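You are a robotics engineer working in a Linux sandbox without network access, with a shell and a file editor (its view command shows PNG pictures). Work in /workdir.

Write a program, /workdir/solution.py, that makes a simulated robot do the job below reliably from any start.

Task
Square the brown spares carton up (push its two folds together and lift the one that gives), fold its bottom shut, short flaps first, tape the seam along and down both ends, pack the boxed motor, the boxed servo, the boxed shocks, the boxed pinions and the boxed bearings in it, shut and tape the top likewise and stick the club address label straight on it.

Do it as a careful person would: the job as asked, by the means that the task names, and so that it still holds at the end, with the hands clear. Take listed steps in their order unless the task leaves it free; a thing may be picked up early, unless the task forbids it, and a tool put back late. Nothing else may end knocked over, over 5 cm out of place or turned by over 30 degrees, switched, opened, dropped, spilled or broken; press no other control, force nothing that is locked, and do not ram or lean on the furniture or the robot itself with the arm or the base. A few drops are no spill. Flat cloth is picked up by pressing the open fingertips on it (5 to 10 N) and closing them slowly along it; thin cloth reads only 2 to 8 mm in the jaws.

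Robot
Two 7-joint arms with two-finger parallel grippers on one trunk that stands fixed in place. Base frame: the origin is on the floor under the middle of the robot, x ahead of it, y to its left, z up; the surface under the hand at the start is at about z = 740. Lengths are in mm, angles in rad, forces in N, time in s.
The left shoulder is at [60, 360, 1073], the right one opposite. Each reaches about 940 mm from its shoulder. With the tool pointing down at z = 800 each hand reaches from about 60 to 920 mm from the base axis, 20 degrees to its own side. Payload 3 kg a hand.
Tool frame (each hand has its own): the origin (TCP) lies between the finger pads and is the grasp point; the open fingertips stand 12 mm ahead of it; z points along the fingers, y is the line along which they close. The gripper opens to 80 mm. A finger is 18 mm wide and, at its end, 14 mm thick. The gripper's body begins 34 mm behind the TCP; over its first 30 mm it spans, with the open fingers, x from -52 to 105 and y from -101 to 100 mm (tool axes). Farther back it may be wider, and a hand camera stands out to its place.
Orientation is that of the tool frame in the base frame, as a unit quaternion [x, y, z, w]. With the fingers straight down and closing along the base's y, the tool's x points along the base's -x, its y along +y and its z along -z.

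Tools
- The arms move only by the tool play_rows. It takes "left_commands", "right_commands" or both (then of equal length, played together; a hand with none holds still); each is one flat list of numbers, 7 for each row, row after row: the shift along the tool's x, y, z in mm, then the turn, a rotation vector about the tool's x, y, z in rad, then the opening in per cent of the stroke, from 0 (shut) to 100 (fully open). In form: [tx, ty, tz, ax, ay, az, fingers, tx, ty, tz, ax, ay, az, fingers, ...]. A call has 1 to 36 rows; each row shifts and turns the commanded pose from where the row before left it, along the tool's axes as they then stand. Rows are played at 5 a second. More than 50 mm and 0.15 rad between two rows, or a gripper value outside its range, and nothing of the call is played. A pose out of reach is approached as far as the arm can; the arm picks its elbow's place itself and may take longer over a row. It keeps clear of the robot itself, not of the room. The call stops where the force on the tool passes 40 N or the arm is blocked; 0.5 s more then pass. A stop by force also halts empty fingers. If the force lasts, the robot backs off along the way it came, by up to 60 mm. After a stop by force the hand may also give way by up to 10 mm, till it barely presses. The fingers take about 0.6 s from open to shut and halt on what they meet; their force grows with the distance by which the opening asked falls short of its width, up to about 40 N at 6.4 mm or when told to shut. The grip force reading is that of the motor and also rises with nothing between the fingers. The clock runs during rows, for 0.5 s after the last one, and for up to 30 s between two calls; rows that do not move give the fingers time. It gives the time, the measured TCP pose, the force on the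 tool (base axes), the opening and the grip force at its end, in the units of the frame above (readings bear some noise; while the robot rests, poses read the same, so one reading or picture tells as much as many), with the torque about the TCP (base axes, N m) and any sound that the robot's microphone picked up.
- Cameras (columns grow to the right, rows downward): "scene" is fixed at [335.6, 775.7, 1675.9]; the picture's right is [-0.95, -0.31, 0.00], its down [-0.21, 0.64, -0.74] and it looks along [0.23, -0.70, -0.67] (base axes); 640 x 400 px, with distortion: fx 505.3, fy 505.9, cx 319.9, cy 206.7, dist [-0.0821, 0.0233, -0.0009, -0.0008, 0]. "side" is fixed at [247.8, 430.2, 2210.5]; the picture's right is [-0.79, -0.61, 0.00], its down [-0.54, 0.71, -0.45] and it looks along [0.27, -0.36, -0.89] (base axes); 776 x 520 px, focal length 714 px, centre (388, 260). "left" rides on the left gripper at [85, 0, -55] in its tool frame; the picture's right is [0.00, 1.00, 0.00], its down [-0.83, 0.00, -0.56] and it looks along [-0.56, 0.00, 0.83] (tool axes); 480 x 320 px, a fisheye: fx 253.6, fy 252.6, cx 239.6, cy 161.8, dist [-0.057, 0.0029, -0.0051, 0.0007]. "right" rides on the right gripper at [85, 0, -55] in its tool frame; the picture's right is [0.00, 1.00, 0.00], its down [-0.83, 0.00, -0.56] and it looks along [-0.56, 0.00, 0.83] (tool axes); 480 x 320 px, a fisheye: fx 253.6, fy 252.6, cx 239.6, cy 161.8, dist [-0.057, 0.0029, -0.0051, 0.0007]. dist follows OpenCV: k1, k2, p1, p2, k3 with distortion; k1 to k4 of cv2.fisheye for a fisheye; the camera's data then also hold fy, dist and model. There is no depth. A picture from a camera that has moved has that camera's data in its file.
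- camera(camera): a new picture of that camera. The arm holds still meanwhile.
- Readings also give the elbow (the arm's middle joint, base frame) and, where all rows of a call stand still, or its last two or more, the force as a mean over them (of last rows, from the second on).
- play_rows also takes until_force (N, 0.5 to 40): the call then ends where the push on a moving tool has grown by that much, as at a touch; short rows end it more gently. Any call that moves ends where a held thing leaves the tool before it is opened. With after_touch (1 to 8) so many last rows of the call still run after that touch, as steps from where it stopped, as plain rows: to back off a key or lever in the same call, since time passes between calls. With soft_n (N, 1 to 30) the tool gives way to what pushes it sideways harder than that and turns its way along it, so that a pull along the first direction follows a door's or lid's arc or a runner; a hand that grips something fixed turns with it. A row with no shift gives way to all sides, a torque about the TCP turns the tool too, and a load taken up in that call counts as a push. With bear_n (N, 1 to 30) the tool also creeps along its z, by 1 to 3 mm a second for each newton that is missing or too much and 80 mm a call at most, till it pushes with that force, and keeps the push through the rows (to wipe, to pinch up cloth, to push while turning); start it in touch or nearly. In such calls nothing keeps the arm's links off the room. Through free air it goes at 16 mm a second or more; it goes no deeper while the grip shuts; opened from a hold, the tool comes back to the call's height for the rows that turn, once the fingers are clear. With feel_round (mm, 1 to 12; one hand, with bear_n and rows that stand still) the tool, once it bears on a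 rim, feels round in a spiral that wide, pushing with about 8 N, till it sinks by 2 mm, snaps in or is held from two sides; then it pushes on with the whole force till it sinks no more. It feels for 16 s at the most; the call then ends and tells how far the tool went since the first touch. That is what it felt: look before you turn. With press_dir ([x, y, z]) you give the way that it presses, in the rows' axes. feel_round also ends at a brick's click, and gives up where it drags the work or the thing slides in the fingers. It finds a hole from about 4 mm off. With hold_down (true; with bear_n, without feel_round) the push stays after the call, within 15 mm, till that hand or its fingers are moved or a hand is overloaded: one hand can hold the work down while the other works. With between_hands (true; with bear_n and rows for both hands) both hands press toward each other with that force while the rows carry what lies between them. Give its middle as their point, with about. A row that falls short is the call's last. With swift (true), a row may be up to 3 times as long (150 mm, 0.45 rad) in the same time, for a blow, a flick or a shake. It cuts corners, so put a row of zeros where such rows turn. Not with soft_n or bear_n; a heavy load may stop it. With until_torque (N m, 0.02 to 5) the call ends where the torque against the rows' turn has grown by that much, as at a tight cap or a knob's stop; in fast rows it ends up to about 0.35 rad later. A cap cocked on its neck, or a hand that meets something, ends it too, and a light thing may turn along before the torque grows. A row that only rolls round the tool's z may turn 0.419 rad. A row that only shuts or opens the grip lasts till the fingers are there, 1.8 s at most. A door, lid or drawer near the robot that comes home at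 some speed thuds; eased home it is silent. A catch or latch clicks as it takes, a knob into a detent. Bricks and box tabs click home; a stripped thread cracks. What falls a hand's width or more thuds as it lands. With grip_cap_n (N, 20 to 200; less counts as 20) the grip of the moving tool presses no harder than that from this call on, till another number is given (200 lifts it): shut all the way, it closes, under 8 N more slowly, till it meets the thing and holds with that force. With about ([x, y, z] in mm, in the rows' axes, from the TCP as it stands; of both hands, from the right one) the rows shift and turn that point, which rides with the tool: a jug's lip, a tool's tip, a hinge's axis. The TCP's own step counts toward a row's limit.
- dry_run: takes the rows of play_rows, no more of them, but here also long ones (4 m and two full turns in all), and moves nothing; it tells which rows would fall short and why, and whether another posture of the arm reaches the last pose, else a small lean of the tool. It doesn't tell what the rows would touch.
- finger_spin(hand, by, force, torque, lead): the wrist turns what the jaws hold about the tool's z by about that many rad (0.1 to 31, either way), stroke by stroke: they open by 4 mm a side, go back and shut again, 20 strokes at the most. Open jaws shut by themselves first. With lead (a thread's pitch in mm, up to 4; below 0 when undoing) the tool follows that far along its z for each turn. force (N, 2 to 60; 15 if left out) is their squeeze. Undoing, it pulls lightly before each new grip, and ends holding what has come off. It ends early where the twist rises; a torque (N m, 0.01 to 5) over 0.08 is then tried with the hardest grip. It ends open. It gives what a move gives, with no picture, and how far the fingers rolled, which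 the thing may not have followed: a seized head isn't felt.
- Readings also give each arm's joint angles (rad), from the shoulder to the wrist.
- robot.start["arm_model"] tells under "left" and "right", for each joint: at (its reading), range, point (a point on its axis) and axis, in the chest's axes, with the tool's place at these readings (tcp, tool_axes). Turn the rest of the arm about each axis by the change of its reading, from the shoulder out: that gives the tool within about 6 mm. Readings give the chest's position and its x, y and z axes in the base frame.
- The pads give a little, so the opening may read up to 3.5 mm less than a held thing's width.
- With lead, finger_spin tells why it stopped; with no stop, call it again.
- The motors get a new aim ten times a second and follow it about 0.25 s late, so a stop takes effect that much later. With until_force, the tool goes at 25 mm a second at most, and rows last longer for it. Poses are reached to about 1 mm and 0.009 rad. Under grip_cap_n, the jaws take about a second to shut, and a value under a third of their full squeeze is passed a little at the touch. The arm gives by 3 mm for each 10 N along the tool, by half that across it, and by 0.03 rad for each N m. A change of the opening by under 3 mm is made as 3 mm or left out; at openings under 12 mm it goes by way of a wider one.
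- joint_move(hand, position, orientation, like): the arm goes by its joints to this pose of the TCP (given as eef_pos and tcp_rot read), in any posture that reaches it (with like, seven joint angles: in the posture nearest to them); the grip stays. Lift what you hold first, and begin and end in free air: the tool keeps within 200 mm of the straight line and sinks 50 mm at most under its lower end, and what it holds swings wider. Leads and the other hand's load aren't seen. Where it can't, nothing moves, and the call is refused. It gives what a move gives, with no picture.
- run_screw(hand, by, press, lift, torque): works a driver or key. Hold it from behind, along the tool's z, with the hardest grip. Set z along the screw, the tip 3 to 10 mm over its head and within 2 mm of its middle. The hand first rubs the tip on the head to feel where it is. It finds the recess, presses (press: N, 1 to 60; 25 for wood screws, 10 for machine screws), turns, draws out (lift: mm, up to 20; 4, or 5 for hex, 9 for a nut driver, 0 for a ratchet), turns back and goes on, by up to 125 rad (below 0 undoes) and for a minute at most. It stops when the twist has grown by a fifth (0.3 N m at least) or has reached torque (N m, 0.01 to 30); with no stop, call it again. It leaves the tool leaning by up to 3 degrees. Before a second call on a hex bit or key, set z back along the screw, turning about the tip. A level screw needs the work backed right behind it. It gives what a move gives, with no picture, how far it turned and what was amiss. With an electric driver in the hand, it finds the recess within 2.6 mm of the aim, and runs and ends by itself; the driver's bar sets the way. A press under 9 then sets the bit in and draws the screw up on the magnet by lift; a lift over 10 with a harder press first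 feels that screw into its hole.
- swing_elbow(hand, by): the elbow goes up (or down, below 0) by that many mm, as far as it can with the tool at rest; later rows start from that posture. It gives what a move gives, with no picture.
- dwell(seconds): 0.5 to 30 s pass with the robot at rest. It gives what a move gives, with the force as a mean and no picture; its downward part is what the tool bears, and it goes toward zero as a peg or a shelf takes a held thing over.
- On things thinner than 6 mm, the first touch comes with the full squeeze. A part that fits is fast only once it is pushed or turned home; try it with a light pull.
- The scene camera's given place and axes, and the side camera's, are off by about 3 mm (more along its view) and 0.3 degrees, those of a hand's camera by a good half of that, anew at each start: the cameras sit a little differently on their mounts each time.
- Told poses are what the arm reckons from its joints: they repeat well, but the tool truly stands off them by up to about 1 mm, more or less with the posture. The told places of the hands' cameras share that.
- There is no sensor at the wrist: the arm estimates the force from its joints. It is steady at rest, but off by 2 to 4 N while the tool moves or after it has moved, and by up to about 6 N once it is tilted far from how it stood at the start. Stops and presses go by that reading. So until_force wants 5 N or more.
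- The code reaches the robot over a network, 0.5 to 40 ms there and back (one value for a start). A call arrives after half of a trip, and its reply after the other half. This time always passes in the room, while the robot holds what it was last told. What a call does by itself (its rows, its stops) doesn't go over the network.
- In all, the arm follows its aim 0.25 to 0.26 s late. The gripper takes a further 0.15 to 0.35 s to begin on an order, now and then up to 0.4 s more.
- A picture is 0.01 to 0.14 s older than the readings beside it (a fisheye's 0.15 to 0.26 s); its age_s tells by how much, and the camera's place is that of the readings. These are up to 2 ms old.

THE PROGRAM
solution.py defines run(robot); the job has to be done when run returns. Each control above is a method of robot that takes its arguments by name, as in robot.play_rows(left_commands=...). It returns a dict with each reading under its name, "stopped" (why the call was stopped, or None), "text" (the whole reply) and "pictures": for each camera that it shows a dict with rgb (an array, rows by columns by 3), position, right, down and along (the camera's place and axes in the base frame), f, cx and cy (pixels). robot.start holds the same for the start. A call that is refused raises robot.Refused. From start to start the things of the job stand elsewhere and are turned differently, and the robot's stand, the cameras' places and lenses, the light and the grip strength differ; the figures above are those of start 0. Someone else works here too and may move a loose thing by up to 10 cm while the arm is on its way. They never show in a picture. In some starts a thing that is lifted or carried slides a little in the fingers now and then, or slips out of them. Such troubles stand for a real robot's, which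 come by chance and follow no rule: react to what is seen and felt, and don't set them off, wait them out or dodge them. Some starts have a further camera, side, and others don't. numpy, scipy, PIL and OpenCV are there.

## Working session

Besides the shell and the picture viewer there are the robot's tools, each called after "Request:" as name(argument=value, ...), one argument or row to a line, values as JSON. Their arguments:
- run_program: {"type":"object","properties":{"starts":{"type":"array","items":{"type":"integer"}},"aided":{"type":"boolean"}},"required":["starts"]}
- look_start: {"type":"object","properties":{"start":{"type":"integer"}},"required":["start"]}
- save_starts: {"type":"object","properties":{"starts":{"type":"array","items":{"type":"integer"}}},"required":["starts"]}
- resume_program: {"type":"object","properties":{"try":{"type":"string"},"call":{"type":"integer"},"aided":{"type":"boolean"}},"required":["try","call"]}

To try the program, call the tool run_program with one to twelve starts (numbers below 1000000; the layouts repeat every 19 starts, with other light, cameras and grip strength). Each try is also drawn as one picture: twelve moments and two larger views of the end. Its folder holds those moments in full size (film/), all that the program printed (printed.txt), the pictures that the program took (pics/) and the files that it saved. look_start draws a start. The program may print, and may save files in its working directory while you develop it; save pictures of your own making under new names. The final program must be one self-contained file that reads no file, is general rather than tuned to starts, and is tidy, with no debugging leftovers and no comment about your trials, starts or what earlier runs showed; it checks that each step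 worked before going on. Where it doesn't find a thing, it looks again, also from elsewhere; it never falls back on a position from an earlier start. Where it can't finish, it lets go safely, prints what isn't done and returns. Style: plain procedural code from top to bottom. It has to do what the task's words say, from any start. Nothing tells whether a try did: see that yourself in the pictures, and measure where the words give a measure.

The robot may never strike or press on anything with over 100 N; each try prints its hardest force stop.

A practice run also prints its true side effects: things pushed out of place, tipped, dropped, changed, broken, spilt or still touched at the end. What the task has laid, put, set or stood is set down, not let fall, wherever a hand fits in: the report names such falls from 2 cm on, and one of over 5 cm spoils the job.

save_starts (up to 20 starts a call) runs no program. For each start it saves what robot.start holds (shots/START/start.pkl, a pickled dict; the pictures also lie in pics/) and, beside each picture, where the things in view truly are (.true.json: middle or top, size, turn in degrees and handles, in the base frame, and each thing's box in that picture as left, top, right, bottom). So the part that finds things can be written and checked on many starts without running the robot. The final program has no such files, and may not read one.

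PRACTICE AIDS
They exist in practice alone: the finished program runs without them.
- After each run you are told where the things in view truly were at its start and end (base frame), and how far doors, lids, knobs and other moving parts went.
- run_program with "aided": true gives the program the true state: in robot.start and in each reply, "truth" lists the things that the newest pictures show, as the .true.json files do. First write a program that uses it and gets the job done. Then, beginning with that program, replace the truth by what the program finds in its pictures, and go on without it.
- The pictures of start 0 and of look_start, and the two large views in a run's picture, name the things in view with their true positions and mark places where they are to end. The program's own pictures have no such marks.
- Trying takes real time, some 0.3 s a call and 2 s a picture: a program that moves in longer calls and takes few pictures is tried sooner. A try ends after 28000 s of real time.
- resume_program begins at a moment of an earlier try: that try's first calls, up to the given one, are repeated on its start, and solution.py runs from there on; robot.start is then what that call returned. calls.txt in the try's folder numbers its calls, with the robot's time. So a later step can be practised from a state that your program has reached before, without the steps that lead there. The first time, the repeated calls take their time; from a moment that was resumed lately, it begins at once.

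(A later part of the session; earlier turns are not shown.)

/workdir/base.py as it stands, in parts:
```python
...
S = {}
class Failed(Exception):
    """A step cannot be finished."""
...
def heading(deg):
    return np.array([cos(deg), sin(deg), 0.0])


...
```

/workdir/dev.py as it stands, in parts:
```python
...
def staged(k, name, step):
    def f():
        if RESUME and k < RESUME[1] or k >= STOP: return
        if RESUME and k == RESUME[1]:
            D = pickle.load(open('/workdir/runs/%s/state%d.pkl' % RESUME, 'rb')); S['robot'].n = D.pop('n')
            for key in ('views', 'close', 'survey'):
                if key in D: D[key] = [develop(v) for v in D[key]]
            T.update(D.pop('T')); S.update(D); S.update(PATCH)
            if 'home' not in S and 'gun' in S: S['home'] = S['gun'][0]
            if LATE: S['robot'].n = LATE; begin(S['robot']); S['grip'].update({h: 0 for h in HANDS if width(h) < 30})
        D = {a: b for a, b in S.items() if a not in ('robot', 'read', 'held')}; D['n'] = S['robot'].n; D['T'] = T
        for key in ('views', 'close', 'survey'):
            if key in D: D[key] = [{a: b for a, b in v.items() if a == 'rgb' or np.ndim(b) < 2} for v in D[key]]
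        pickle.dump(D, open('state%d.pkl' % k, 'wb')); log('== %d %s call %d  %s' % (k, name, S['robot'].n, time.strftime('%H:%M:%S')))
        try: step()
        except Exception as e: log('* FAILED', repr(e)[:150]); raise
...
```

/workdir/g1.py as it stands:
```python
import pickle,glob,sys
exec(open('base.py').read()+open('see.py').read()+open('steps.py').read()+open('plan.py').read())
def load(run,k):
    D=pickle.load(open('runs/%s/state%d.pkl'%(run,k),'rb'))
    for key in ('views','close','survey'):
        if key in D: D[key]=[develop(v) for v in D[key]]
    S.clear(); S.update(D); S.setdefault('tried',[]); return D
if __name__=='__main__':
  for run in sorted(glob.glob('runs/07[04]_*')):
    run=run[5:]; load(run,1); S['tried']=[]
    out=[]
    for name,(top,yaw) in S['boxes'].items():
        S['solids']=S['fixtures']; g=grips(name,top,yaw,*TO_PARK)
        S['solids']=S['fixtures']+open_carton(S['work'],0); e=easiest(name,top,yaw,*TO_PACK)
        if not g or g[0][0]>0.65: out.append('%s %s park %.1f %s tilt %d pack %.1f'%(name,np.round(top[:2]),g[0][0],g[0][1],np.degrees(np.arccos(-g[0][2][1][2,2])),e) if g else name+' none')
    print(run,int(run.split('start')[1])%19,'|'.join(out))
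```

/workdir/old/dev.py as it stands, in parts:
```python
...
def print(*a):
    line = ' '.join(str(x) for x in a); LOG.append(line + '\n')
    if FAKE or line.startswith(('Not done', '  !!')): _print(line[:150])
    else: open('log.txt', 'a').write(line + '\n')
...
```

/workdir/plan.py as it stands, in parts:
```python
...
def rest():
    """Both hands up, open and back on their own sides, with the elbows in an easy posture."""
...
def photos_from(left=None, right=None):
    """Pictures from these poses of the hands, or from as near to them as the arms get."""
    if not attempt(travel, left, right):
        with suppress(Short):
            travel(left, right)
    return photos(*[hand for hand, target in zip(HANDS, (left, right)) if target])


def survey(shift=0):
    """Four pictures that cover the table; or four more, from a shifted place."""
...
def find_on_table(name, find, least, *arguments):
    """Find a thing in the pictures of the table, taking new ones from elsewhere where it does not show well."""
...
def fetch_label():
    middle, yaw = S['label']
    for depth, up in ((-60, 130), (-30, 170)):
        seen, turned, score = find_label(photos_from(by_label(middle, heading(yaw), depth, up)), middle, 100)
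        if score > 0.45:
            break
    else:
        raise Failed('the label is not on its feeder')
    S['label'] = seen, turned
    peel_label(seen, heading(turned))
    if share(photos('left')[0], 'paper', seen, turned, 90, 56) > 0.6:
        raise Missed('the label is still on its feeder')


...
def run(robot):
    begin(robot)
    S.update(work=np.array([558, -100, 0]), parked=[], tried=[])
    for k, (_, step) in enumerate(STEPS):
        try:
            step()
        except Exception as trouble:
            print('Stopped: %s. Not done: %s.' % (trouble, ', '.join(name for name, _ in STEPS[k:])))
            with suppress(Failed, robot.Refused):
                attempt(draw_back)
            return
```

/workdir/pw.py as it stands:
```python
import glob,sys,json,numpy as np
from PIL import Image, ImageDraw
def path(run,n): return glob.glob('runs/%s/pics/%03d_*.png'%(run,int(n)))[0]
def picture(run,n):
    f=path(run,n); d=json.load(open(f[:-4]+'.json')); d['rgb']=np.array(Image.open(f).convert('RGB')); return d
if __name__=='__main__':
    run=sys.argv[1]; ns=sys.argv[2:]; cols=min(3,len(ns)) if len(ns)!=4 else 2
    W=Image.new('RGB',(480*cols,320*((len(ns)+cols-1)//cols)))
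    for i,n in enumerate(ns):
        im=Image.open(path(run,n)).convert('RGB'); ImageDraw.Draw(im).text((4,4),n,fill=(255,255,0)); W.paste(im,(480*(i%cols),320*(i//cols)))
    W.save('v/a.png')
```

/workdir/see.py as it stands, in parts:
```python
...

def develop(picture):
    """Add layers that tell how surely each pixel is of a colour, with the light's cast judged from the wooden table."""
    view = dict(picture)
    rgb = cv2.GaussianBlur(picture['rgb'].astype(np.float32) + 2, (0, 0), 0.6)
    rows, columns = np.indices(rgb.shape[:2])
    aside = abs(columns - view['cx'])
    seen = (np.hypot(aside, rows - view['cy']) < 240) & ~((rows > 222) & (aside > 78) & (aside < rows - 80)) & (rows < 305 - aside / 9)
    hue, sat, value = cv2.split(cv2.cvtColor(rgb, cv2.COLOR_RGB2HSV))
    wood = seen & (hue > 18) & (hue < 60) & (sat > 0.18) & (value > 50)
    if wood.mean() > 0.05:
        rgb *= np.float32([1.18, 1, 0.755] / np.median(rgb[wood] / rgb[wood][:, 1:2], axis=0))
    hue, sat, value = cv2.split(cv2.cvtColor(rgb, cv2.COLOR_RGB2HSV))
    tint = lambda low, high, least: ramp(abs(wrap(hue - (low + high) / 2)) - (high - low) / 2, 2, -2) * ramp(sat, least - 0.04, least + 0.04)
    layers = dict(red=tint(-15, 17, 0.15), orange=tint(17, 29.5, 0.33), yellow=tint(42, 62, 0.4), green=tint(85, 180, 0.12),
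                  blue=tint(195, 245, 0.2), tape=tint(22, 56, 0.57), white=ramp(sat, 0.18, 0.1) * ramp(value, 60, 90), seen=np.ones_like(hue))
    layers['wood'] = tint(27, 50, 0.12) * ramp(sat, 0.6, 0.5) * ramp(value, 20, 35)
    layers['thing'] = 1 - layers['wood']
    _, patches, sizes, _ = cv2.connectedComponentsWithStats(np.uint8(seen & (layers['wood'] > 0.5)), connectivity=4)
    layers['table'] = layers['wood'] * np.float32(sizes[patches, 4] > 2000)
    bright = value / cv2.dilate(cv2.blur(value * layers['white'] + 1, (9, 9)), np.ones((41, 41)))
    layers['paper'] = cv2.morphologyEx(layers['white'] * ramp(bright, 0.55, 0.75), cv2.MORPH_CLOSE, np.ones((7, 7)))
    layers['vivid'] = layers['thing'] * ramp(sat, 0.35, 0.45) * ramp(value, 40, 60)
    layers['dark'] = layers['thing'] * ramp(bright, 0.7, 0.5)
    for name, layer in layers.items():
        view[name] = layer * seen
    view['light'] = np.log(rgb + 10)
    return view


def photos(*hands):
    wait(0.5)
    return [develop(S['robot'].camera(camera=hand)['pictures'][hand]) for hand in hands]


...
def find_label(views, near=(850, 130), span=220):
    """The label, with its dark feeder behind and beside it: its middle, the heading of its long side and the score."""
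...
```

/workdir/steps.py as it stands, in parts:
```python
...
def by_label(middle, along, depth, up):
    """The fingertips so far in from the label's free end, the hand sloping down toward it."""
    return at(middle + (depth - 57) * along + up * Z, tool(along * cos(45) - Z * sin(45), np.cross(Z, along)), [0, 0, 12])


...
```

Request:
run_program(
  starts=[213,215,216,217,218,219],
  aided=false,
)

```text
start 213: the program ran to its end; ended at 1144 s after 612 calls; force stops 0; side effects: boxed motor was let fall 2 cm into its place; boxed servo was let fall 3 cm into its place; picture: runs/102_start213/film.png
truly, at the start (base frame, mm): boxed motor middle [716.0, 96.0, 760.0], turned -164.0 degrees; brown spares carton inside top [510.0, -172.0, 813.0], turned -148.0 degrees; boxed servo middle [504.0, 136.0, 753.0], turned 171.0 degrees; boxed shocks middle [737.0, -131.0, 751.0], turned 163.0 degrees; boxed pinions middle [615.0, -50.0, 750.0], turned 137.0 degrees; boxed bearings middle [468.0, -43.0, 752.0], turned 70.0 degrees; club address label middle [824.0, 111.0, 815.0], turned -72.0 degrees; brown spares carton back top flap middle [462.0, -357.0, 751.0], turned to 0.0 degrees (shut 90.0, open 0.0); brown spares carton back wall middle [416.0, -285.0, 751.0], turned to 178.0 degrees (shut 90.0, open 0.0); brown spares carton right top flap middle [435.0, -370.0, 744.0], turned to -0.0 degrees (shut 90.0, open 0.0); brown spares carton right wall middle [391.0, -301.0, 744.0], turned to 2.0 degrees (shut 90.0, open 0.0); brown spares carton front top flap middle [581.0, -282.0, 742.0], turned to 0.0 degrees (shut 90.0, open 0.0); brown spares carton back bottom flap middle [370.0, -212.0, 751.0], turned to 0.0 degrees (shut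 90.0, open 0.0); brown spares carton left top flap middle [604.0, -263.0, 748.0], turned to 0.0 degrees (shut 90.0, open 0.0); brown spares carton left wall middle [560.0, -193.0, 748.0], turned to 2.0 degrees (shut 90.0, open 0.0); brown spares carton right bottom flap middle [347.0, -231.0, 744.0], turned to -0.0 degrees (shut 90.0, open 0.0)
truly, at the end (base frame, mm): brown spares carton middle [557.0, -203.0, 792.0], turned 177.0 degrees; boxed motor middle [558.0, -169.0, 765.0], turned 87.0 degrees; brown spares carton inside top [561.0, -131.0, 748.0], turned 177.0 degrees; boxed shocks middle [561.0, -114.0, 780.0], turned -93.0 degrees; boxed pinions middle [555.0, -170.0, 795.0], turned 177.0 degrees; boxed bearings middle [560.0, -117.0, 803.0], turned -3.0 degrees; club address label middle [561.0, -104.0, 845.0], turned -92.0 degrees; brown spares carton front top flap middle [559.0, -167.0, 843.0], turned to 90.3 degrees (shut 90.0, open 0.0); yellow capped oil middle [586.0, -582.0, 791.0], turned -90.0 degrees; long stick pack middle [578.0, 269.0, 752.0], turned 0.0 degrees; blue battery strap middle [598.0, 205.0, 747.0], turned 0.0 degrees; brown spares carton back top flap middle [561.0, -95.0, 843.0], turned to 90.3 degrees (shut 90.0, open 0.0); brown spares carton back wall middle [563.0, -59.0, 792.0], turned to 90.9 degrees (shut 90.0, open 0.0); brown spares carton right top flap middle [494.0, -127.0, 839.0], turned to 90.0 degrees (shut 90.0, open 0.0); blue capped oil middle [586.0, -638.0, 791.0], turned -90.0 degrees; purple capped oil middle [636.0, -610.0, 791.0], turned -90.0 degrees
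truly, parts that move: brown spares carton back top flap turns from 90 (shut) to 0 (open) degrees: 0 at the start, -118.8 to 90.4 on the way, 90.3 at the end; brown spares carton back wall turns from 90 (shut) to 0 (open) degrees: 178 at the start, 45.6 to 178 on the way, 90.9 at the end; brown spares carton right top flap turns from 90 (shut) to 0 (open) degrees: -0 at the start, -85 to 147.2 on the way, 90 at the end; brown spares carton right wall turns from 90 (shut) to 0 (open) degrees: 2 at the start, 2 to 134.4 on the way, 89.1 at the end; brown spares carton front top flap turns from 90 (shut) to 0 (open) degrees: 0 at the start, -124.5 to 90.4 on the way, 90.3 at the end; brown spares carton back bottom flap turns from 90 (shut) to 0 (open) degrees: 0 at the start, -93 to 90.3 on the way, 90 at the end; brown spares carton left top flap turns from 90 (shut) to 0 (open) degrees: 0 at the start, -83.6 to 146.7 on the way, 90 at the end; brown spares carton left wall turns from 90 (shut) to 0 (open) degrees: 2 at the start, 2 to 134.4 on the way, 89.1 at the end

start 215: the program ran to its end; ended at 1169 s after 645 calls; force stops 0; side effects: boxed servo was let fall 3 cm into its place; boxed shocks was let fall 2 cm into its place; picture: runs/102_start215/film.png
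truly, at the start (base frame, mm): brown spares carton middle [641.0, -80.0, 742.0], turned -78.0 degrees; boxed motor middle [519.0, 142.0, 760.0], turned 39.0 degrees; brown spares carton inside top [597.0, -90.0, 813.0], turned -78.0 degrees; boxed servo middle [512.0, 43.0, 753.0], turned 109.0 degrees; boxed shocks middle [655.0, 166.0, 751.0], turned -78.0 degrees; boxed pinions middle [695.0, 87.0, 750.0], turned -89.0 degrees; boxed bearings middle [634.0, 76.0, 752.0], turned 177.0 degrees; club address label middle [857.0, 144.0, 815.0], turned -88.0 degrees; brown spares carton front bottom flap middle [556.0, -99.0, 742.0], turned to 0.0 degrees (shut 90.0, open 0.0); brown spares carton back bottom flap middle [586.0, -235.0, 751.0], turned to 0.0 degrees (shut 90.0, open 0.0); brown spares carton left bottom flap middle [554.0, -68.0, 748.0], turned to 0.0 degrees (shut 90.0, open 0.0); rear left buggy wheel middle [583.0, 415.0, 802.0], turned to -0.0 degrees (shut 0.0, open 360.0); brown spares carton right bottom flap middle [597.0, -264.0, 744.0], turned to -0.0 degrees (shut 90.0, open 0.0); brown spares carton back wall middle [671.0, -217.0, 751.0], turned to 178.0 degrees (shut 90.0, open 0.0); brown spares carton left wall middle [634.0, -51.0, 748.0], turned to 2.0 degrees (shut 90.0, open 0.0); long stick pack middle [628.0, 319.0, 752.0], turned 0.0 degrees
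truly, at the end (base frame, mm): brown spares carton middle [574.0, -155.0, 792.0], turned 179.0 degrees; boxed motor middle [574.0, -125.0, 765.0], turned 89.0 degrees; brown spares carton inside top [575.0, -83.0, 748.0], turned 179.0 degrees; boxed servo middle [575.0, -69.0, 756.0], turned 90.0 degrees; boxed shocks middle [573.0, -65.0, 780.0], turned -90.0 degrees; boxed pinions middle [575.0, -128.0, 795.0], turned 180.0 degrees; boxed bearings middle [574.0, -75.0, 803.0], turned -177.0 degrees; club address label middle [576.0, -58.0, 845.0], turned -90.0 degrees; brown spares carton front top flap middle [575.0, -119.0, 843.0], turned to 90.3 degrees (shut 90.0, open 0.0); rear left buggy wheel middle [583.0, 415.0, 802.0], turned to -0.0 degrees (shut 0.0, open 360.0); brown spares carton back top flap middle [574.0, -47.0, 843.0], turned to 90.3 degrees (shut 90.0, open 0.0); brown spares carton right top flap middle [508.0, -82.0, 839.0], turned to 90.0 degrees (shut 90.0, open 0.0); yellow capped oil middle [636.0, -532.0, 791.0], turned -90.0 degrees; long stick pack middle [628.0, 319.0, 752.0], turned 0.0 degrees; brown spares carton back wall middle [574.0, -11.0, 792.0], turned to 90.7 degrees (shut 90.0, open 0.0); blue battery strap middle [648.0, 255.0, 747.0], turned 0.0 degrees
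truly, parts that move: brown spares carton front bottom flap turns from 90 (shut) to 0 (open) degrees: 0 at the start, -93.3 to 90.4 on the way, 90 at the end; brown spares carton back bottom flap turns from 90 (shut) to 0 (open) degrees: 0 at the start, -93.4 to 90.4 on the way, 90 at the end; brown spares carton left bottom flap turns from 90 (shut) to 0 (open) degrees: 0 at the start, 0 to 143.4 on the way, 89.7 at the end; rear left buggy wheel turns from 0 (shut) to 360 (open) degrees: -0 at the start, -0 to -0 on the way, -0 at the end; brown spares carton right bottom flap turns from 90 (shut) to 0 (open) degrees: -0 at the start, -0 to 144.5 on the way, 89.7 at the end; brown spares carton back wall turns from 90 (shut) to 0 (open) degrees: 178 at the start, 46.4 to 178 on the way, 90.7 at the end; brown spares carton left wall turns from 90 (shut) to 0 (open) degrees: 2 at the start, 2 to 122.6 on the way, 89.3 at the end; rear right buggy wheel turns from 0 (shut) to 360 (open) degrees: -0 at the start, -0 to -0 on the way, -0 at the end

start 216: the program ran to its end; ended at 1113 s after 593 calls; force stops 0; side effects: boxed motor was let fall 2 cm into its place; boxed servo was let fall 3 cm into its place; boxed shocks was let fall 2 cm into its place; picture: runs/102_start216/film.png
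truly, at the start (base frame, mm): brown spares carton middle [607.0, -142.0, 742.0], turned -76.0 degrees; boxed motor middle [498.0, 145.0, 760.0], turned -74.0 degrees; brown spares carton inside top [564.0, -153.0, 813.0], turned -76.0 degrees; boxed servo middle [676.0, 46.0, 753.0], turned 9.0 degrees; boxed shocks middle [709.0, 120.0, 751.0], turned -93.0 degrees; boxed pinions middle [523.0, 13.0, 750.0], turned -152.0 degrees; boxed bearings middle [799.0, -31.0, 752.0], turned 171.0 degrees; club address label middle [816.0, 144.0, 815.0], turned -94.0 degrees; brown spares carton back bottom flap middle [557.0, -299.0, 751.0], turned to 0.0 degrees (shut 90.0, open 0.0); brown spares carton right bottom flap middle [568.0, -327.0, 744.0], turned to -0.0 degrees (shut 90.0, open 0.0); rear left buggy wheel middle [533.0, 365.0, 802.0], turned to -0.0 degrees (shut 0.0, open 360.0); brown spares carton back wall middle [640.0, -278.0, 751.0], turned to 178.0 degrees (shut 90.0, open 0.0); long stick pack middle [578.0, 269.0, 752.0], turned 0.0 degrees; blue battery strap middle [598.0, 205.0, 747.0], turned 0.0 degrees; brown spares carton right wall middle [648.0, -308.0, 744.0], turned to 2.0 degrees (shut 90.0, open 0.0); brown spares carton front bottom flap middle [523.0, -163.0, 742.0], turned to 0.0 degrees (shut 90.0, open 0.0)
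truly, at the end (base frame, mm): brown spares carton middle [552.0, -199.0, 792.0], turned 178.0 degrees; boxed motor middle [552.0, -167.0, 765.0], turned -93.0 degrees; brown spares carton inside top [554.0, -127.0, 748.0], turned 178.0 degrees; boxed servo middle [551.0, -111.0, 756.0], turned 89.0 degrees; boxed shocks middle [551.0, -113.0, 780.0], turned 89.0 degrees; boxed pinions middle [553.0, -166.0, 795.0], turned 178.0 degrees; boxed bearings middle [553.0, -111.0, 803.0], turned 180.0 degrees; club address label middle [549.0, -100.0, 845.0], turned -92.0 degrees; brown spares carton front top flap middle [553.0, -163.0, 843.0], turned to 90.2 degrees (shut 90.0, open 0.0); long stick pack middle [578.0, 269.0, 752.0], turned 0.0 degrees; brown spares carton back top flap middle [552.0, -91.0, 843.0], turned to 90.3 degrees (shut 90.0, open 0.0); blue battery strap middle [598.0, 205.0, 747.0], turned 0.0 degrees; yellow capped oil middle [586.0, -582.0, 791.0], turned -90.0 degrees; brown spares carton back wall middle [553.0, -55.0, 792.0], turned to 91.5 degrees (shut 90.0, open 0.0); brown spares carton right top flap middle [486.0, -124.0, 839.0], turned to 90.0 degrees (shut 90.0, open 0.0); red tape gun middle [678.0, -447.0, 769.0], turned 10.0 degrees
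truly, parts that move: brown spares carton back bottom flap turns from 90 (shut) to 0 (open) degrees: 0 at the start, -93.6 to 90.4 on the way, 90 at the end; brown spares carton right bottom flap turns from 90 (shut) to 0 (open) degrees: -0 at the start, -0 to 146 on the way, 89.7 at the end; rear left buggy wheel turns from 0 (shut) to 360 (open) degrees: -0 at the start, -0 to -0 on the way, -0 at the end; brown spares carton back wall turns from 90 (shut) to 0 (open) degrees: 178 at the start, 46.4 to 178 on the way, 91.5 at the end; brown spares carton right wall turns from 90 (shut) to 0 (open) degrees: 2 at the start, 2 to 133.6 on the way, 88.5 at the end; brown spares carton front bottom flap turns from 90 (shut) to 0 (open) degrees: 0 at the start, -93.1 to 90.4 on the way, 90 at the end; rear right buggy wheel turns from 0 (shut) to 360 (open) degrees: -0 at the start, -0 to -0 on the way, -0 at the end; brown spares carton left wall turns from 90 (shut) to 0 (open) degrees: 2 at the start, 2 to 122.1 on the way, 88.5 at the end

start 217: the program ran to its end; ended at 1093 s after 578 calls; force stops 0; side effects: boxed motor was let fall 3 cm into its place; picture: runs/102_start217/film.png
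truly, at the start (base frame, mm): brown spares carton middle [549.0, -82.0, 742.0], turned -92.0 degrees; boxed motor middle [483.0, 188.0, 760.0], turned 128.0 degrees; brown spares carton inside top [504.0, -81.0, 813.0], turned -92.0 degrees; boxed servo middle [605.0, 142.0, 753.0], turned -39.0 degrees; boxed shocks middle [710.0, 103.0, 751.0], turned 34.0 degrees; boxed pinions middle [419.0, 65.0, 750.0], turned -47.0 degrees; boxed bearings middle [762.0, -72.0, 752.0], turned -163.0 degrees; club address label middle [848.0, 153.0, 815.0], turned -89.0 degrees; blue battery strap middle [598.0, 255.0, 747.0], turned 0.0 degrees; long stick pack middle [578.0, 319.0, 752.0], turned 0.0 degrees; red finned motor clamp middle [732.0, 257.0, 757.0], turned -90.0 degrees; silver buggy motor middle [712.0, 321.0, 758.0], turned 0.0 degrees; brown spares carton back top flap middle [630.0, -225.0, 751.0], turned to 0.0 degrees (shut 90.0, open 0.0); rear left buggy wheel middle [533.0, 415.0, 802.0], turned to -0.0 degrees (shut 0.0, open 360.0); brown spares carton right top flap middle [625.0, -255.0, 744.0], turned to -0.0 degrees (shut 90.0, open 0.0); brown spares carton back wall middle [544.0, -222.0, 751.0], turned to 178.0 degrees (shut 90.0, open 0.0)
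truly, at the end (base frame, mm): brown spares carton middle [550.0, -146.0, 792.0], turned 177.0 degrees; boxed motor middle [552.0, -111.0, 765.0], turned 86.0 degrees; brown spares carton inside top [555.0, -74.0, 748.0], turned 177.0 degrees; boxed servo middle [552.0, -58.0, 756.0], turned -94.0 degrees; boxed shocks middle [553.0, -57.0, 780.0], turned 87.0 degrees; boxed pinions middle [552.0, -111.0, 795.0], turned -4.0 degrees; boxed bearings middle [552.0, -57.0, 803.0], turned 176.0 degrees; club address label middle [555.0, -47.0, 845.0], turned -93.0 degrees; rear left buggy wheel middle [533.0, 415.0, 802.0], turned to -0.0 degrees (shut 0.0, open 360.0); brown spares carton back top flap middle [553.0, -38.0, 843.0], turned to 90.2 degrees (shut 90.0, open 0.0); brown spares carton front top flap middle [552.0, -110.0, 843.0], turned to 90.3 degrees (shut 90.0, open 0.0); long stick pack middle [578.0, 319.0, 752.0], turned 0.0 degrees; blue battery strap middle [598.0, 255.0, 747.0], turned 0.0 degrees; yellow capped oil middle [586.0, -532.0, 791.0], turned -90.0 degrees; brown spares carton back wall middle [556.0, -2.0, 792.0], turned to 91.5 degrees (shut 90.0, open 0.0); brown spares carton right top flap middle [487.0, -69.0, 839.0], turned to 89.9 degrees (shut 90.0, open 0.0)
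truly, parts that move: brown spares carton back top flap turns from 90 (shut) to 0 (open) degrees: 0 at the start, -120.4 to 90.4 on the way, 90.2 at the end; rear left buggy wheel turns from 0 (shut) to 360 (open) degrees: -0 at the start, -0 to -0 on the way, -0 at the end; brown spares carton right top flap turns from 90 (shut) to 0 (open) degrees: -0 at the start, -84.2 to 147.6 on the way, 89.9 at the end; brown spares carton back wall turns from 90 (shut) to 0 (open) degrees: 178 at the start, 45.7 to 178 on the way, 91.5 at the end; brown spares carton right wall turns from 90 (shut) to 0 (open) degrees: 2 at the start, 2 to 134.3 on the way, 88.5 at the end; brown spares carton front top flap turns from 90 (shut) to 0 (open) degrees: 0 at the start, -122.8 to 90.4 on the way, 90.3 at the end; brown spares carton left top flap turns from 90 (shut) to 0 (open) degrees: 0 at the start, -84 to 147 on the way, 89.9 at the end; brown spares carton left wall turns from 90 (shut) to 0 (open) degrees: 2 at the start, 2 to 99.1 on the way, 88.5 at the end

start 218: the program ran to its end; ended at 1086 s after 582 calls; force stops 0; side effects: boxed motor was let fall 2 cm into its place; boxed servo was let fall 4 cm into its place; boxed shocks was let fall 2 cm into its place; picture: runs/102_start218/film.png
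truly, at the start (base frame, mm): boxed motor middle [610.0, 8.0, 760.0], turned -67.0 degrees; brown spares carton inside top [588.0, -203.0, 813.0], turned -145.0 degrees; boxed servo middle [677.0, 86.0, 753.0], turned -75.0 degrees; boxed shocks middle [428.0, 19.0, 751.0], turned -86.0 degrees; boxed pinions middle [787.0, -48.0, 750.0], turned 72.0 degrees; boxed bearings middle [703.0, -5.0, 752.0], turned 173.0 degrees; club address label middle [849.0, 87.0, 815.0], turned -89.0 degrees; blue battery strap middle [648.0, 155.0, 747.0], turned 0.0 degrees; long stick pack middle [628.0, 219.0, 752.0], turned 0.0 degrees; rear left buggy wheel middle [583.0, 315.0, 802.0], turned to -0.0 degrees (shut 0.0, open 360.0); red finned motor clamp middle [782.0, 157.0, 757.0], turned -90.0 degrees; silver buggy motor middle [762.0, 221.0, 758.0], turned 0.0 degrees; brown spares carton back wall middle [498.0, -319.0, 751.0], turned to 178.0 degrees (shut 90.0, open 0.0); brown spares carton back top flap middle [547.0, -390.0, 751.0], turned to 0.0 degrees (shut 90.0, open 0.0); brown spares carton right wall middle [473.0, -336.0, 744.0], turned to 2.0 degrees (shut 90.0, open 0.0); brown spares carton right top flap middle [520.0, -404.0, 744.0], turned to -0.0 degrees (shut 90.0, open 0.0)
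truly, at the end (base frame, mm): brown spares carton middle [552.0, -243.0, 792.0], turned 177.0 degrees; boxed motor middle [553.0, -209.0, 767.0], turned -94.0 degrees; brown spares carton inside top [556.0, -172.0, 748.0], turned 177.0 degrees; boxed servo middle [556.0, -157.0, 756.0], turned -94.0 degrees; boxed shocks middle [556.0, -156.0, 780.0], turned -93.0 degrees; boxed pinions middle [553.0, -208.0, 797.0], turned -3.0 degrees; boxed bearings middle [555.0, -157.0, 803.0], turned 177.0 degrees; club address label middle [552.0, -144.0, 845.0], turned -93.0 degrees; brown spares carton front top flap middle [554.0, -208.0, 843.0], turned to 90.3 degrees (shut 90.0, open 0.0); brown spares carton back top flap middle [554.0, -135.0, 843.0], turned to 90.3 degrees (shut 90.0, open 0.0); brown spares carton back wall middle [556.0, -100.0, 792.0], turned to 91.8 degrees (shut 90.0, open 0.0); red tape gun middle [651.0, -471.0, 769.0], turned 1.0 degrees; long stick pack middle [628.0, 219.0, 752.0], turned 0.0 degrees; brown spares carton right top flap middle [488.0, -167.0, 839.0], turned to 89.9 degrees (shut 90.0, open 0.0); blue battery strap middle [648.0, 155.0, 747.0], turned 0.0 degrees; yellow capped oil middle [636.0, -632.0, 791.0], turned -90.0 degrees
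truly, parts that move: rear left buggy wheel turns from 0 (shut) to 360 (open) degrees: -0 at the start, -0 to -0 on the way, -0 at the end; brown spares carton back wall turns from 90 (shut) to 0 (open) degrees: 178 at the start, 45.1 to 178 on the way, 91.8 at the end; brown spares carton back top flap turns from 90 (shut) to 0 (open) degrees: 0 at the start, -119.5 to 90.4 on the way, 90.3 at the end; brown spares carton right wall turns from 90 (shut) to 0 (open) degrees: 2 at the start, 2 to 134.9 on the way, 88.2 at the end; brown spares carton right top flap turns from 90 (shut) to 0 (open) degrees: -0 at the start, -84.5 to 144.8 on the way, 89.9 at the end; brown spares carton back bottom flap turns from 90 (shut) to 0 (open) degrees: 0 at the start, -94 to 90.4 on the way, 90 at the end; brown spares carton right bottom flap turns from 90 (shut) to 0 (open) degrees: -0 at the start, -0 to 145.4 on the way, 89.7 at the end; brown spares carton left bottom flap turns from 90 (shut) to 0 (open) degrees: 0 at the start, 0 to 146.2 on the way, 89.7 at the end

start 219: the program ran to its end; ended at 1124 s after 589 calls; force stops 0; side effects: boxed motor was let fall 2 cm into its place; boxed servo was let fall 2 cm into its place; picture: runs/102_start219/film.png
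truly, at the start (base frame, mm): brown spares carton middle [553.0, -124.0, 742.0], turned -63.0 degrees; boxed motor middle [727.0, 60.0, 760.0], turned 171.0 degrees; brown spares carton inside top [514.0, -144.0, 813.0], turned -63.0 degrees; boxed servo middle [440.0, 106.0, 753.0], turned -46.0 degrees; boxed shocks middle [598.0, 118.0, 751.0], turned 62.0 degrees; boxed pinions middle [520.0, 60.0, 750.0], turned 74.0 degrees; boxed bearings middle [832.0, -16.0, 752.0], turned 159.0 degrees; club address label middle [824.0, 118.0, 815.0], turned -69.0 degrees; red tape gun middle [614.0, -438.0, 769.0], turned 10.0 degrees; brown spares carton back bottom flap middle [541.0, -288.0, 751.0], turned to 0.0 degrees (shut 90.0, open 0.0); brown spares carton right bottom flap middle [558.0, -313.0, 744.0], turned to -0.0 degrees (shut 90.0, open 0.0); blue battery strap middle [598.0, 205.0, 747.0], turned 0.0 degrees; long stick pack middle [578.0, 269.0, 752.0], turned 0.0 degrees; rear left buggy wheel middle [533.0, 365.0, 802.0], turned to -0.0 degrees (shut 0.0, open 360.0); brown spares carton back wall middle [618.0, -248.0, 751.0], turned to 178.0 degrees (shut 90.0, open 0.0); red finned motor clamp middle [732.0, 207.0, 757.0], turned -90.0 degrees
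truly, at the end (base frame, mm): brown spares carton middle [525.0, -190.0, 792.0], turned 178.0 degrees; boxed motor middle [526.0, -158.0, 765.0], turned -91.0 degrees; brown spares carton inside top [528.0, -118.0, 748.0], turned 178.0 degrees; boxed servo middle [526.0, -101.0, 757.0], turned -92.0 degrees; boxed shocks middle [525.0, -106.0, 781.0], turned 89.0 degrees; boxed pinions middle [524.0, -156.0, 795.0], turned -3.0 degrees; boxed bearings middle [523.0, -102.0, 803.0], turned -2.0 degrees; club address label middle [824.0, 118.0, 815.0], turned -69.0 degrees; rear left buggy wheel middle [533.0, 365.0, 802.0], turned to -0.0 degrees (shut 0.0, open 360.0); brown spares carton front top flap middle [527.0, -154.0, 843.0], turned to 90.4 degrees (shut 90.0, open 0.0); red tape gun middle [621.0, -399.0, 769.0], turned 9.0 degrees; brown spares carton back top flap middle [526.0, -82.0, 843.0], turned to 90.4 degrees (shut 90.0, open 0.0); long stick pack middle [578.0, 269.0, 752.0], turned 0.0 degrees; blue battery strap middle [598.0, 205.0, 747.0], turned 0.0 degrees; yellow capped oil middle [586.0, -582.0, 791.0], turned -90.0 degrees; brown spares carton back wall middle [528.0, -46.0, 792.0], turned to 91.3 degrees (shut 90.0, open 0.0)
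truly, parts that move: brown spares carton back bottom flap turns from 90 (shut) to 0 (open) degrees: 0 at the start, -93.2 to 90.4 on the way, 90 at the end; brown spares carton right bottom flap turns from 90 (shut) to 0 (open) degrees: -0 at the start, -0 to 145.7 on the way, 89.7 at the end; rear left buggy wheel turns from 0 (shut) to 360 (open) degrees: -0 at the start, -0 to -0 on the way, -0 at the end; brown spares carton back wall turns from 90 (shut) to 0 (open) degrees: 178 at the start, 45.8 to 178 on the way, 91.3 at the end; rear right buggy wheel turns from 0 (shut) to 360 (open) degrees: -0 at the start, -0 to -0 on the way, -0 at the end; brown spares carton left top flap turns from 90 (shut) to 0 (open) degrees: 0 at the start, -84 to 146.1 on the way, 91.3 at the end; brown spares carton front top flap turns from 90 (shut) to 0 (open) degrees: 0 at the start, -120.3 to 90.5 on the way, 90.4 at the end; brown spares carton back top flap turns from 90 (shut) to 0 (open) degrees: 0 at the start, -122.3 to 90.5 on the way, 90.4 at the end
Stopped: the label is not on its feeder. Not done: stick the label on.
```

```bash
cd /workdir; ls runs/102_start219/pics/*.png | xargs -n1 basename | sort -n | tail -8 | tr '\n' ' '; python3 pw.py 102_start219 5 6 9 10 $(ls runs/102_start219/pics/*.png | xargs -n1 basename | sort -n | tail -2 | cut -d_ -f1)
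```

```text
567_right.png 610_right.png 613_right.png 624_left.png 625_right.png 631_right.png 636_left.png 639_left.png 
```

View /workdir/v/a.png

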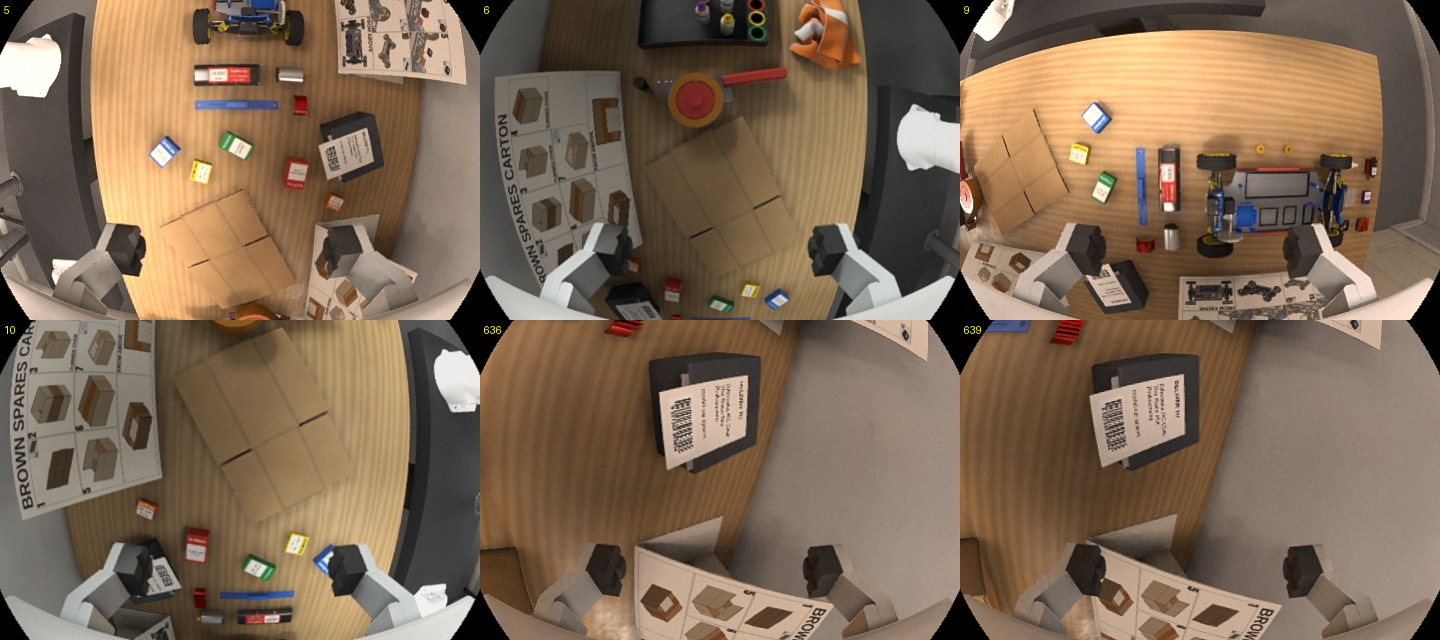

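```bash
cd /workdir && cat > h5.py <<'E'
from pw import picture
exec(open('base.py').read()+open('see.py').read())
ims=[]
for n in (5,636,639):
    p=picture('102_start219',n); v=develop(p); print(n,find_label([v],np.array([824,118,815.]),100))
    rgb=cv2.GaussianBlur(p['rgb'].astype(np.float32)+2,(0,0),.6); h,s,val=cv2.split(cv2.cvtColor(rgb,cv2.COLOR_RGB2HSV))
    wood=(v['seen']>0)&(h>18)&(h<60)&(s>.18)&(val>50)
    print(wood.mean(),np.median(rgb[wood]/rgb[wood][:,1:2],axis=0),np.percentile(s[wood],[10,25,50,75,90]).round(2), 'label', rgb[95,225], 'floor',rgb[150,350],'wood',rgb[150,100], 'finger',rgb[290,110])
    bal=np.clip(np.exp(v['light'])-10,0,255).astype(np.uint8)
    ims.append(np.hstack([bal,np.uint8(255*np.dstack([wood]*3)),np.uint8(255*np.dstack([v['paper'],v['dark'],v['wood']]))]))
cv2.imwrite('v/a.png',np.vstack(ims)[...,::-1])
E
python3 h5.py
```

```text
5 (array([820.60540795, 117.84228584, 815.        ]), np.float64(20.666666666666668), np.float32(0.8048209))
0.6018489583333333 [1.3223469  1.         0.68441665] [0.21 0.26 0.48 0.51 0.53] label [161.31938 121.50208  84.68171] floor [151.96063 131.92084 116.83817] wood [255.33577 198.56805 138.59586] finger [85.237595 75.42925  69.31511 ]
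636 (None, 0, 0)
0.73544921875 [1.1828129 1.        0.8444971] [0.2  0.21 0.28 0.52 0.54] label [202.38484 178.85231 161.41034] floor [139.12796  122.372116 109.54062 ] wood [101.08587   75.404686  52.236027] finger [163.67316 132.11194 106.3532 ]
639 (None, 0, 0)
0.73572265625 [1.158835  1.        0.8735278] [0.2  0.21 0.25 0.51 0.54] label [75.40189 65.85565 59.67387] floor [142.59549 124.56342 111.43752] wood [90.53488  67.24626  45.854023] finger [164.85902 135.98215 110.0907 ]
```

View /workdir/v/a.png

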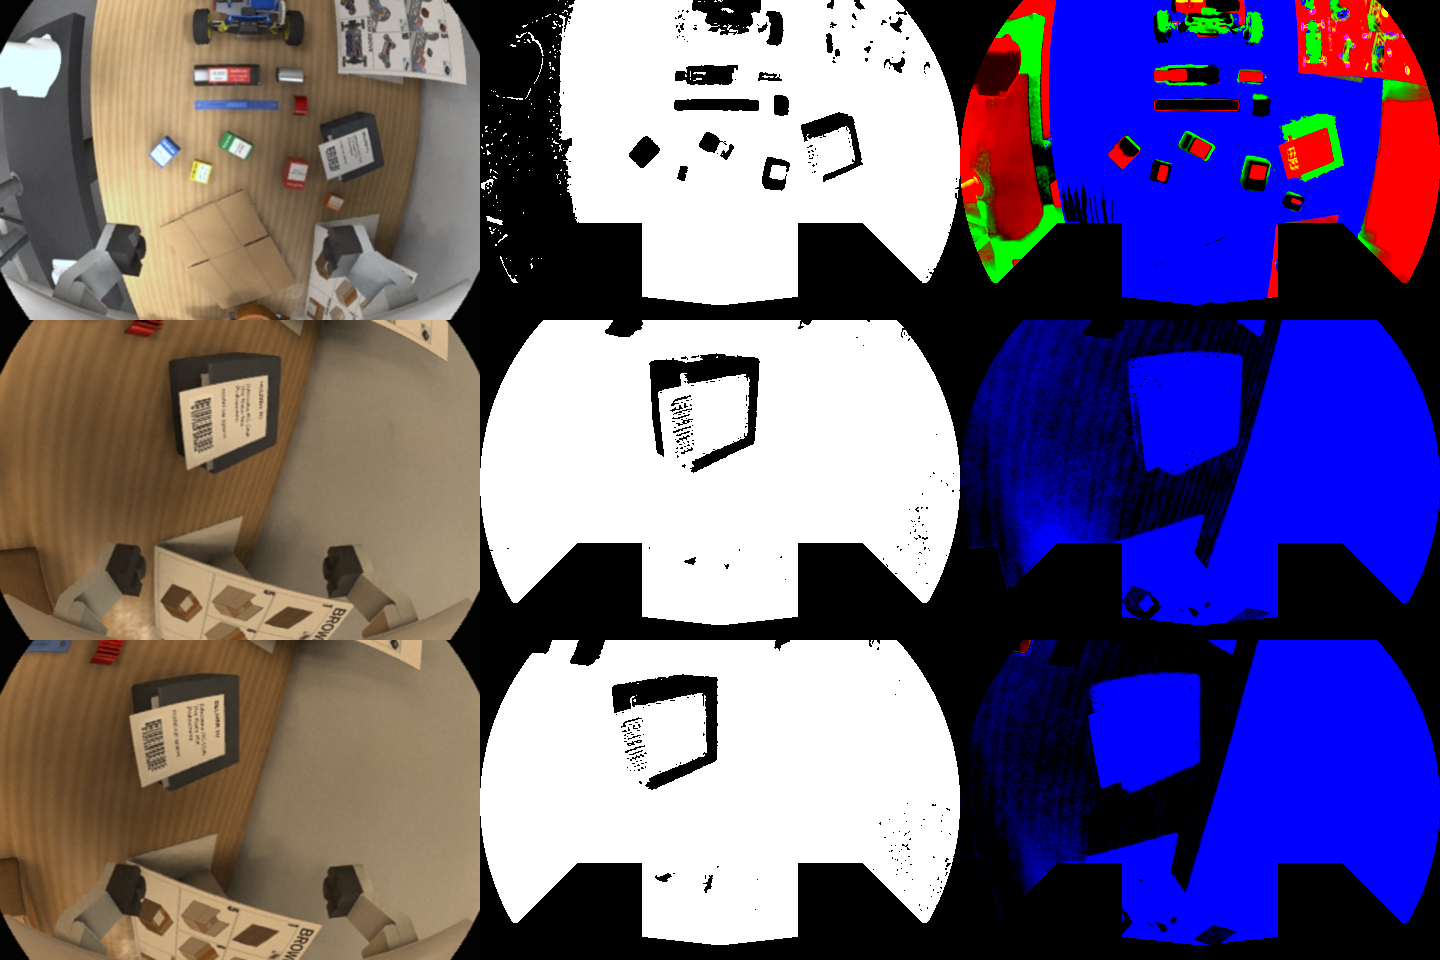

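```bash
cd /workdir && cat > h6.py <<'E'
import glob,os,sys,numpy as np,cv2
from PIL import Image
cv2.setNumThreads(1)
rows,columns=np.indices((320,480)); aside=abs(columns-239.6)
seen=(np.hypot(aside,rows-161.8)<240)&~((rows>222)&(aside>78)&(aside<rows-80))&(rows<305-aside/9)
def gain(rgb,cast):
    rgb=rgb*np.float32(cast); h,s,v=cv2.split(cv2.cvtColor(rgb,cv2.COLOR_RGB2HSV)); wood=seen&(h>18)&(h<60)&(s>.18)&(v>50)
    return cast*np.array([1.18,1,.755])/np.median(rgb[wood]/rgb[wood][:,1:2],axis=0) if wood.mean()>.05 else cast*np.ones(3)
for run in sorted(glob.glob('runs/09[0129]_*')+glob.glob('runs/10[12]_*'))[int(sys.argv[1])::2]:
    for hand in ('left','right'):
        fs=sorted(glob.glob(run+'/pics/*_%s.png'%hand),key=lambda f:int(os.path.basename(f).split('_')[0]))[1:]
        if len(fs)<10: continue
        G=[];first=None
        for f in fs:
            rgb=cv2.GaussianBlur(np.array(Image.open(f).convert('RGB')).astype(np.float32)+2,(0,0),.6)
            old=gain(rgb,1); first=old if first is None else first; G.append((old,gain(rgb,first)))
        G=np.array(G); d=abs(G[:,0]/G[:,1]-1).max(1); med=np.median(G[:,1],axis=0)
        print(run[5:],hand[0],'first %.2f %.2f'%tuple(first[[0,2]]),'med %.2f %.2f'%tuple(med[[0,2]]),'newB %.2f..%.2f'%(G[:,1,2].min()/med[2],G[:,1,2].max()/med[2]),'diff',' '.join('%s:%.2f'%(os.path.basename(fs[i]).split('_')[0],d[i]) for i in np.argsort(-d)[:4] if d[i]>.02),flush=True)
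E
(python3 h6.py 0 > o0.txt & python3 h6.py 1 > o1.txt; wait); cat o0.txt o1.txt | sort -k4 -n | awk 'NR<=22 || NR%6==0'; cat o0.txt o1.txt | sort -k4 -n | tail -8
```

```text
099_start196 r first 0.87 1.18 med 0.85 1.22 newB 0.97..1.01 diff 393:0.27 390:0.25 344:0.24 208:0.07
102_start219 l first 0.89 1.10 med 0.88 1.12 newB 0.98..1.04 diff 639:0.24 636:0.21 181:0.04 193:0.03
091_start181 r first 0.94 1.11 med 0.94 1.12 newB 0.96..1.01 diff 316:0.16 361:0.15 629:0.13 609:0.12
091_start187 l first 0.94 1.10 med 0.93 1.10 newB 0.97..1.02 diff 454:0.05 091:0.03 312:0.03
090_start177 r first 0.95 1.05 med 0.96 1.05 newB 0.98..1.01 diff 278:0.05 552:0.05 234:0.04 513:0.03
099_start194 r first 0.95 1.07 med 0.95 1.07 newB 0.95..1.02 diff 239:0.09 505:0.08 285:0.06 288:0.03
102_start219 r first 0.95 1.08 med 0.96 1.07 newB 0.97..1.01 diff 275:0.13 567:0.08 317:0.07
091_start179 r first 0.96 1.03 med 0.97 1.02 newB 0.96..1.02 diff 584:0.06 289:0.04 246:0.03 292:0.02
091_start185 r first 0.96 1.09 med 0.97 1.09 newB 0.95..1.02 diff 273:0.14 541:0.11 319:0.03 322:0.02
092_start185 r first 0.96 1.09 med 0.97 1.09 newB 0.95..1.02 diff 274:0.14 637:0.11 330:0.02
092_start202 r first 0.96 1.08 med 0.97 1.08 newB 0.96..1.01 diff 549:0.09 283:0.08 328:0.07
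102_start217 r first 0.96 1.10 med 0.97 1.09 newB 0.96..1.01 diff 527:0.10 228:0.08 273:0.05 277:0.03
091_start186 r first 0.97 1.07 med 0.97 1.07 newB 0.96..1.02 diff 606:0.09 1041:0.09 651:0.06
092_start190 r first 0.97 1.06 med 0.98 1.06 newB 0.99..1.03 diff 281:0.06 653:0.06 609:0.03 238:0.02
092_start223 r first 0.97 1.09 med 0.98 1.08 newB 0.97..1.03 diff 300:0.11 563:0.10 343:0.08 346:0.02
090_start174 r first 0.98 1.08 med 0.98 1.08 newB 0.98..1.02 diff 306:0.08 582:0.08
091_start181 l first 0.98 1.09 med 0.98 1.08 newB 0.97..1.03 diff 
099_start192 r first 0.98 1.09 med 0.99 1.09 newB 0.97..1.02 diff 306:0.08 260:0.04 547:0.03 590:0.02
099_start205 r first 0.98 1.02 med 0.98 1.01 newB 0.96..1.01 diff 584:0.05 296:0.03
099_start208 r first 0.98 1.02 med 0.98 1.02 newB 0.97..1.01 diff 527:0.03 305:0.02 571:0.02
101_start209 l first 0.98 1.04 med 0.98 1.05 newB 0.97..1.03 diff 
101_start212 r first 0.98 1.04 med 0.99 1.04 newB 0.99..1.02 diff 298:0.04 564:0.04
090_start174 l first 0.99 1.05 med 0.99 1.05 newB 0.98..1.02 diff 
099_start196 l first 0.99 1.06 med 1.00 1.05 newB 0.97..1.03 diff 
092_start220 l first 1.00 1.04 med 1.00 1.04 newB 0.99..1.02 diff 
090_start152 l first 1.01 1.06 med 1.00 1.06 newB 0.98..1.03 diff 
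092_start201 r first 1.01 0.96 med 1.01 0.97 newB 0.95..1.02 diff 322:0.04 644:0.03 275:0.02
102_start216 r first 1.01 1.04 med 1.01 1.04 newB 0.96..1.01 diff 244:0.05 542:0.05 586:0.04 288:0.04
092_start185 l first 1.02 1.00 med 1.03 1.00 newB 0.98..1.04 diff 
090_start176 r first 1.03 1.03 med 1.04 1.03 newB 0.96..1.02 diff 290:0.03
092_start190 l first 1.03 1.02 med 1.03 1.02 newB 0.97..1.03 diff 
101_start210 l first 1.03 1.03 med 1.03 1.04 newB 0.97..1.02 diff 
090_start175 l first 1.04 1.02 med 1.04 1.03 newB 0.98..1.02 diff 
092_start200 r first 1.04 1.03 med 1.04 1.03 newB 0.96..1.02 diff 321:0.04 276:0.04
090_start152 r first 1.05 1.04 med 1.05 1.04 newB 0.98..1.01 diff 303:0.05 568:0.05
099_start197 l first 1.05 1.00 med 1.05 1.00 newB 0.98..1.03 diff 
090_start172 r first 1.06 0.99 med 1.06 0.99 newB 0.96..1.02 diff 677:0.07 720:0.06 421:0.05 378:0.05
101_start211 l first 1.07 1.00 med 1.06 1.00 newB 0.96..1.02 diff 
099_start191 r first 1.06 1.04 med 1.07 1.03 newB 0.96..1.02 diff 518:0.08 242:0.06 563:0.06 296:0.06
090_start173 l first 1.07 0.96 med 1.06 0.96 newB 0.97..1.03 diff 
101_start211 l first 1.07 1.00 med 1.06 1.00 newB 0.96..1.02 diff 
102_start215 l first 1.07 0.99 med 1.07 0.99 newB 0.98..1.03 diff 
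091_start182 l first 1.08 0.97 med 1.09 0.97 newB 0.99..1.03 diff 
092_start182 l first 1.08 0.97 med 1.10 0.96 newB 0.99..1.01 diff 
102_start218 l first 1.08 1.00 med 1.07 1.00 newB 0.99..1.03 diff 
091_start189 l first 1.09 0.99 med 1.10 0.99 newB 0.99..1.03 diff 
```

```bash
cd /workdir && grep -h -c 'club address label' runs/09*/log.txt | sort | uniq -c; grep -h 'club address label' runs/09*/log.txt | awk '{print $(NF-3), $(NF-2)}' | head -0; for f in runs/09[0129]*/log.txt; do awk '/^== 12/{p=1} p&&/club address label/{print $0}' $f; done | sed 's/.*\] //' | awk '{print $2}' | sort -n | tr '\n' ' '
python3 - <<'E'
def edit(f,pairs):
    s=open(f).read()
    for a,b in pairs:
        assert s.count(a)==1,(f,a)
        s=s.replace(a,b)
    open(f,'w').write(s)
edit('see.py',[('''def develop(picture):
    """Add layers that tell how surely each pixel is of a colour, with the light's cast judged from the wooden table."""
    view = dict(picture)
    rgb = cv2.GaussianBlur(picture['rgb'].astype(np.float32) + 2, (0, 0), 0.6)
''','''def develop(picture, hand):
    """Add layers that tell how surely each pixel is of a colour.

    The colour cast is judged from the wooden table: roughly from the camera's first picture, which shows much of it, then from this one.
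    """
    view = dict(picture)
    rgb = cv2.GaussianBlur(picture['rgb'].astype(np.float32) + 2, (0, 0), 0.6) * S['gains'].get(hand, 1)
'''),('''        rgb *= np.float32([1.18, 1, 0.755] / np.median(rgb[wood] / rgb[wood][:, 1:2], axis=0))
''','''        gains = np.float32([1.18, 1, 0.755] / np.median(rgb[wood] / rgb[wood][:, 1:2], axis=0))
        S['gains'].setdefault(hand, gains)
        rgb *= gains
'''),("['pictures'][hand]) for hand in hands]","['pictures'][hand], hand) for hand in hands]")])
edit('plan.py',[("parked=[], tried=[])","parked=[], tried=[], gains={})"),
('''    for depth, up in ((-60, 130), (-30, 170)):
        seen, turned, score = find_label(photos_from(by_label(middle, heading(yaw), depth, up)), middle, 100)
        if score > 0.45:
            break
    else:
        raise Failed('the label is not on its feeder')
''','''    seen, turned, score = find_label(photos_from(by_label(middle, heading(yaw), -60, 130)), middle, 100)
    if score < 0.45:
        rest()
        survey()
        seen, turned = find_on_table('label', find_label, 0.5)
        rest()
''')])
# dev helpers
edit('dev.py',[("D[key] = [develop(v) for v in D[key]]","D[key] = [develop(v, object()) for v in D[key]]")])
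edit('g1.py',[("def load(run,k):","_develop=develop\ndef develop(v,hand=None):\n    S.setdefault('gains',{}); return _develop(v,hand or object())\ndef load(run,k):")])
E
cat > h7.py <<'E'
from g1 import *
from pw import picture
for n in (5,636,639):
    v=develop(picture('102_start219',n),'left'); print(n,v['light'].dtype,find_label([v],np.array([824,118,815.]),100))
E
echo; python3 h7.py
```

```text
      1 0
     13 1
     41 2
(array([ (array([-1., (array([-1., (array([-1., (array([-4., (array([-4., (array([-5., (array([0., (array([1., None None None None None None None None None None None None None None None None None None None None None None None None None None None None None None None None 
5 float32 (array([820.60540795, 117.84228584, 815.        ]), np.float64(20.666666666666668), np.float32(0.8048209))
636 float32 (array([819.58532467, 117.34916062, 815.        ]), np.float64(20.666666666666668), np.float32(0.7586699))
639 float32 (array([819.289481  , 117.52889012, 815.        ]), np.float64(20.666666666666668), np.float32(0.7964356))
```

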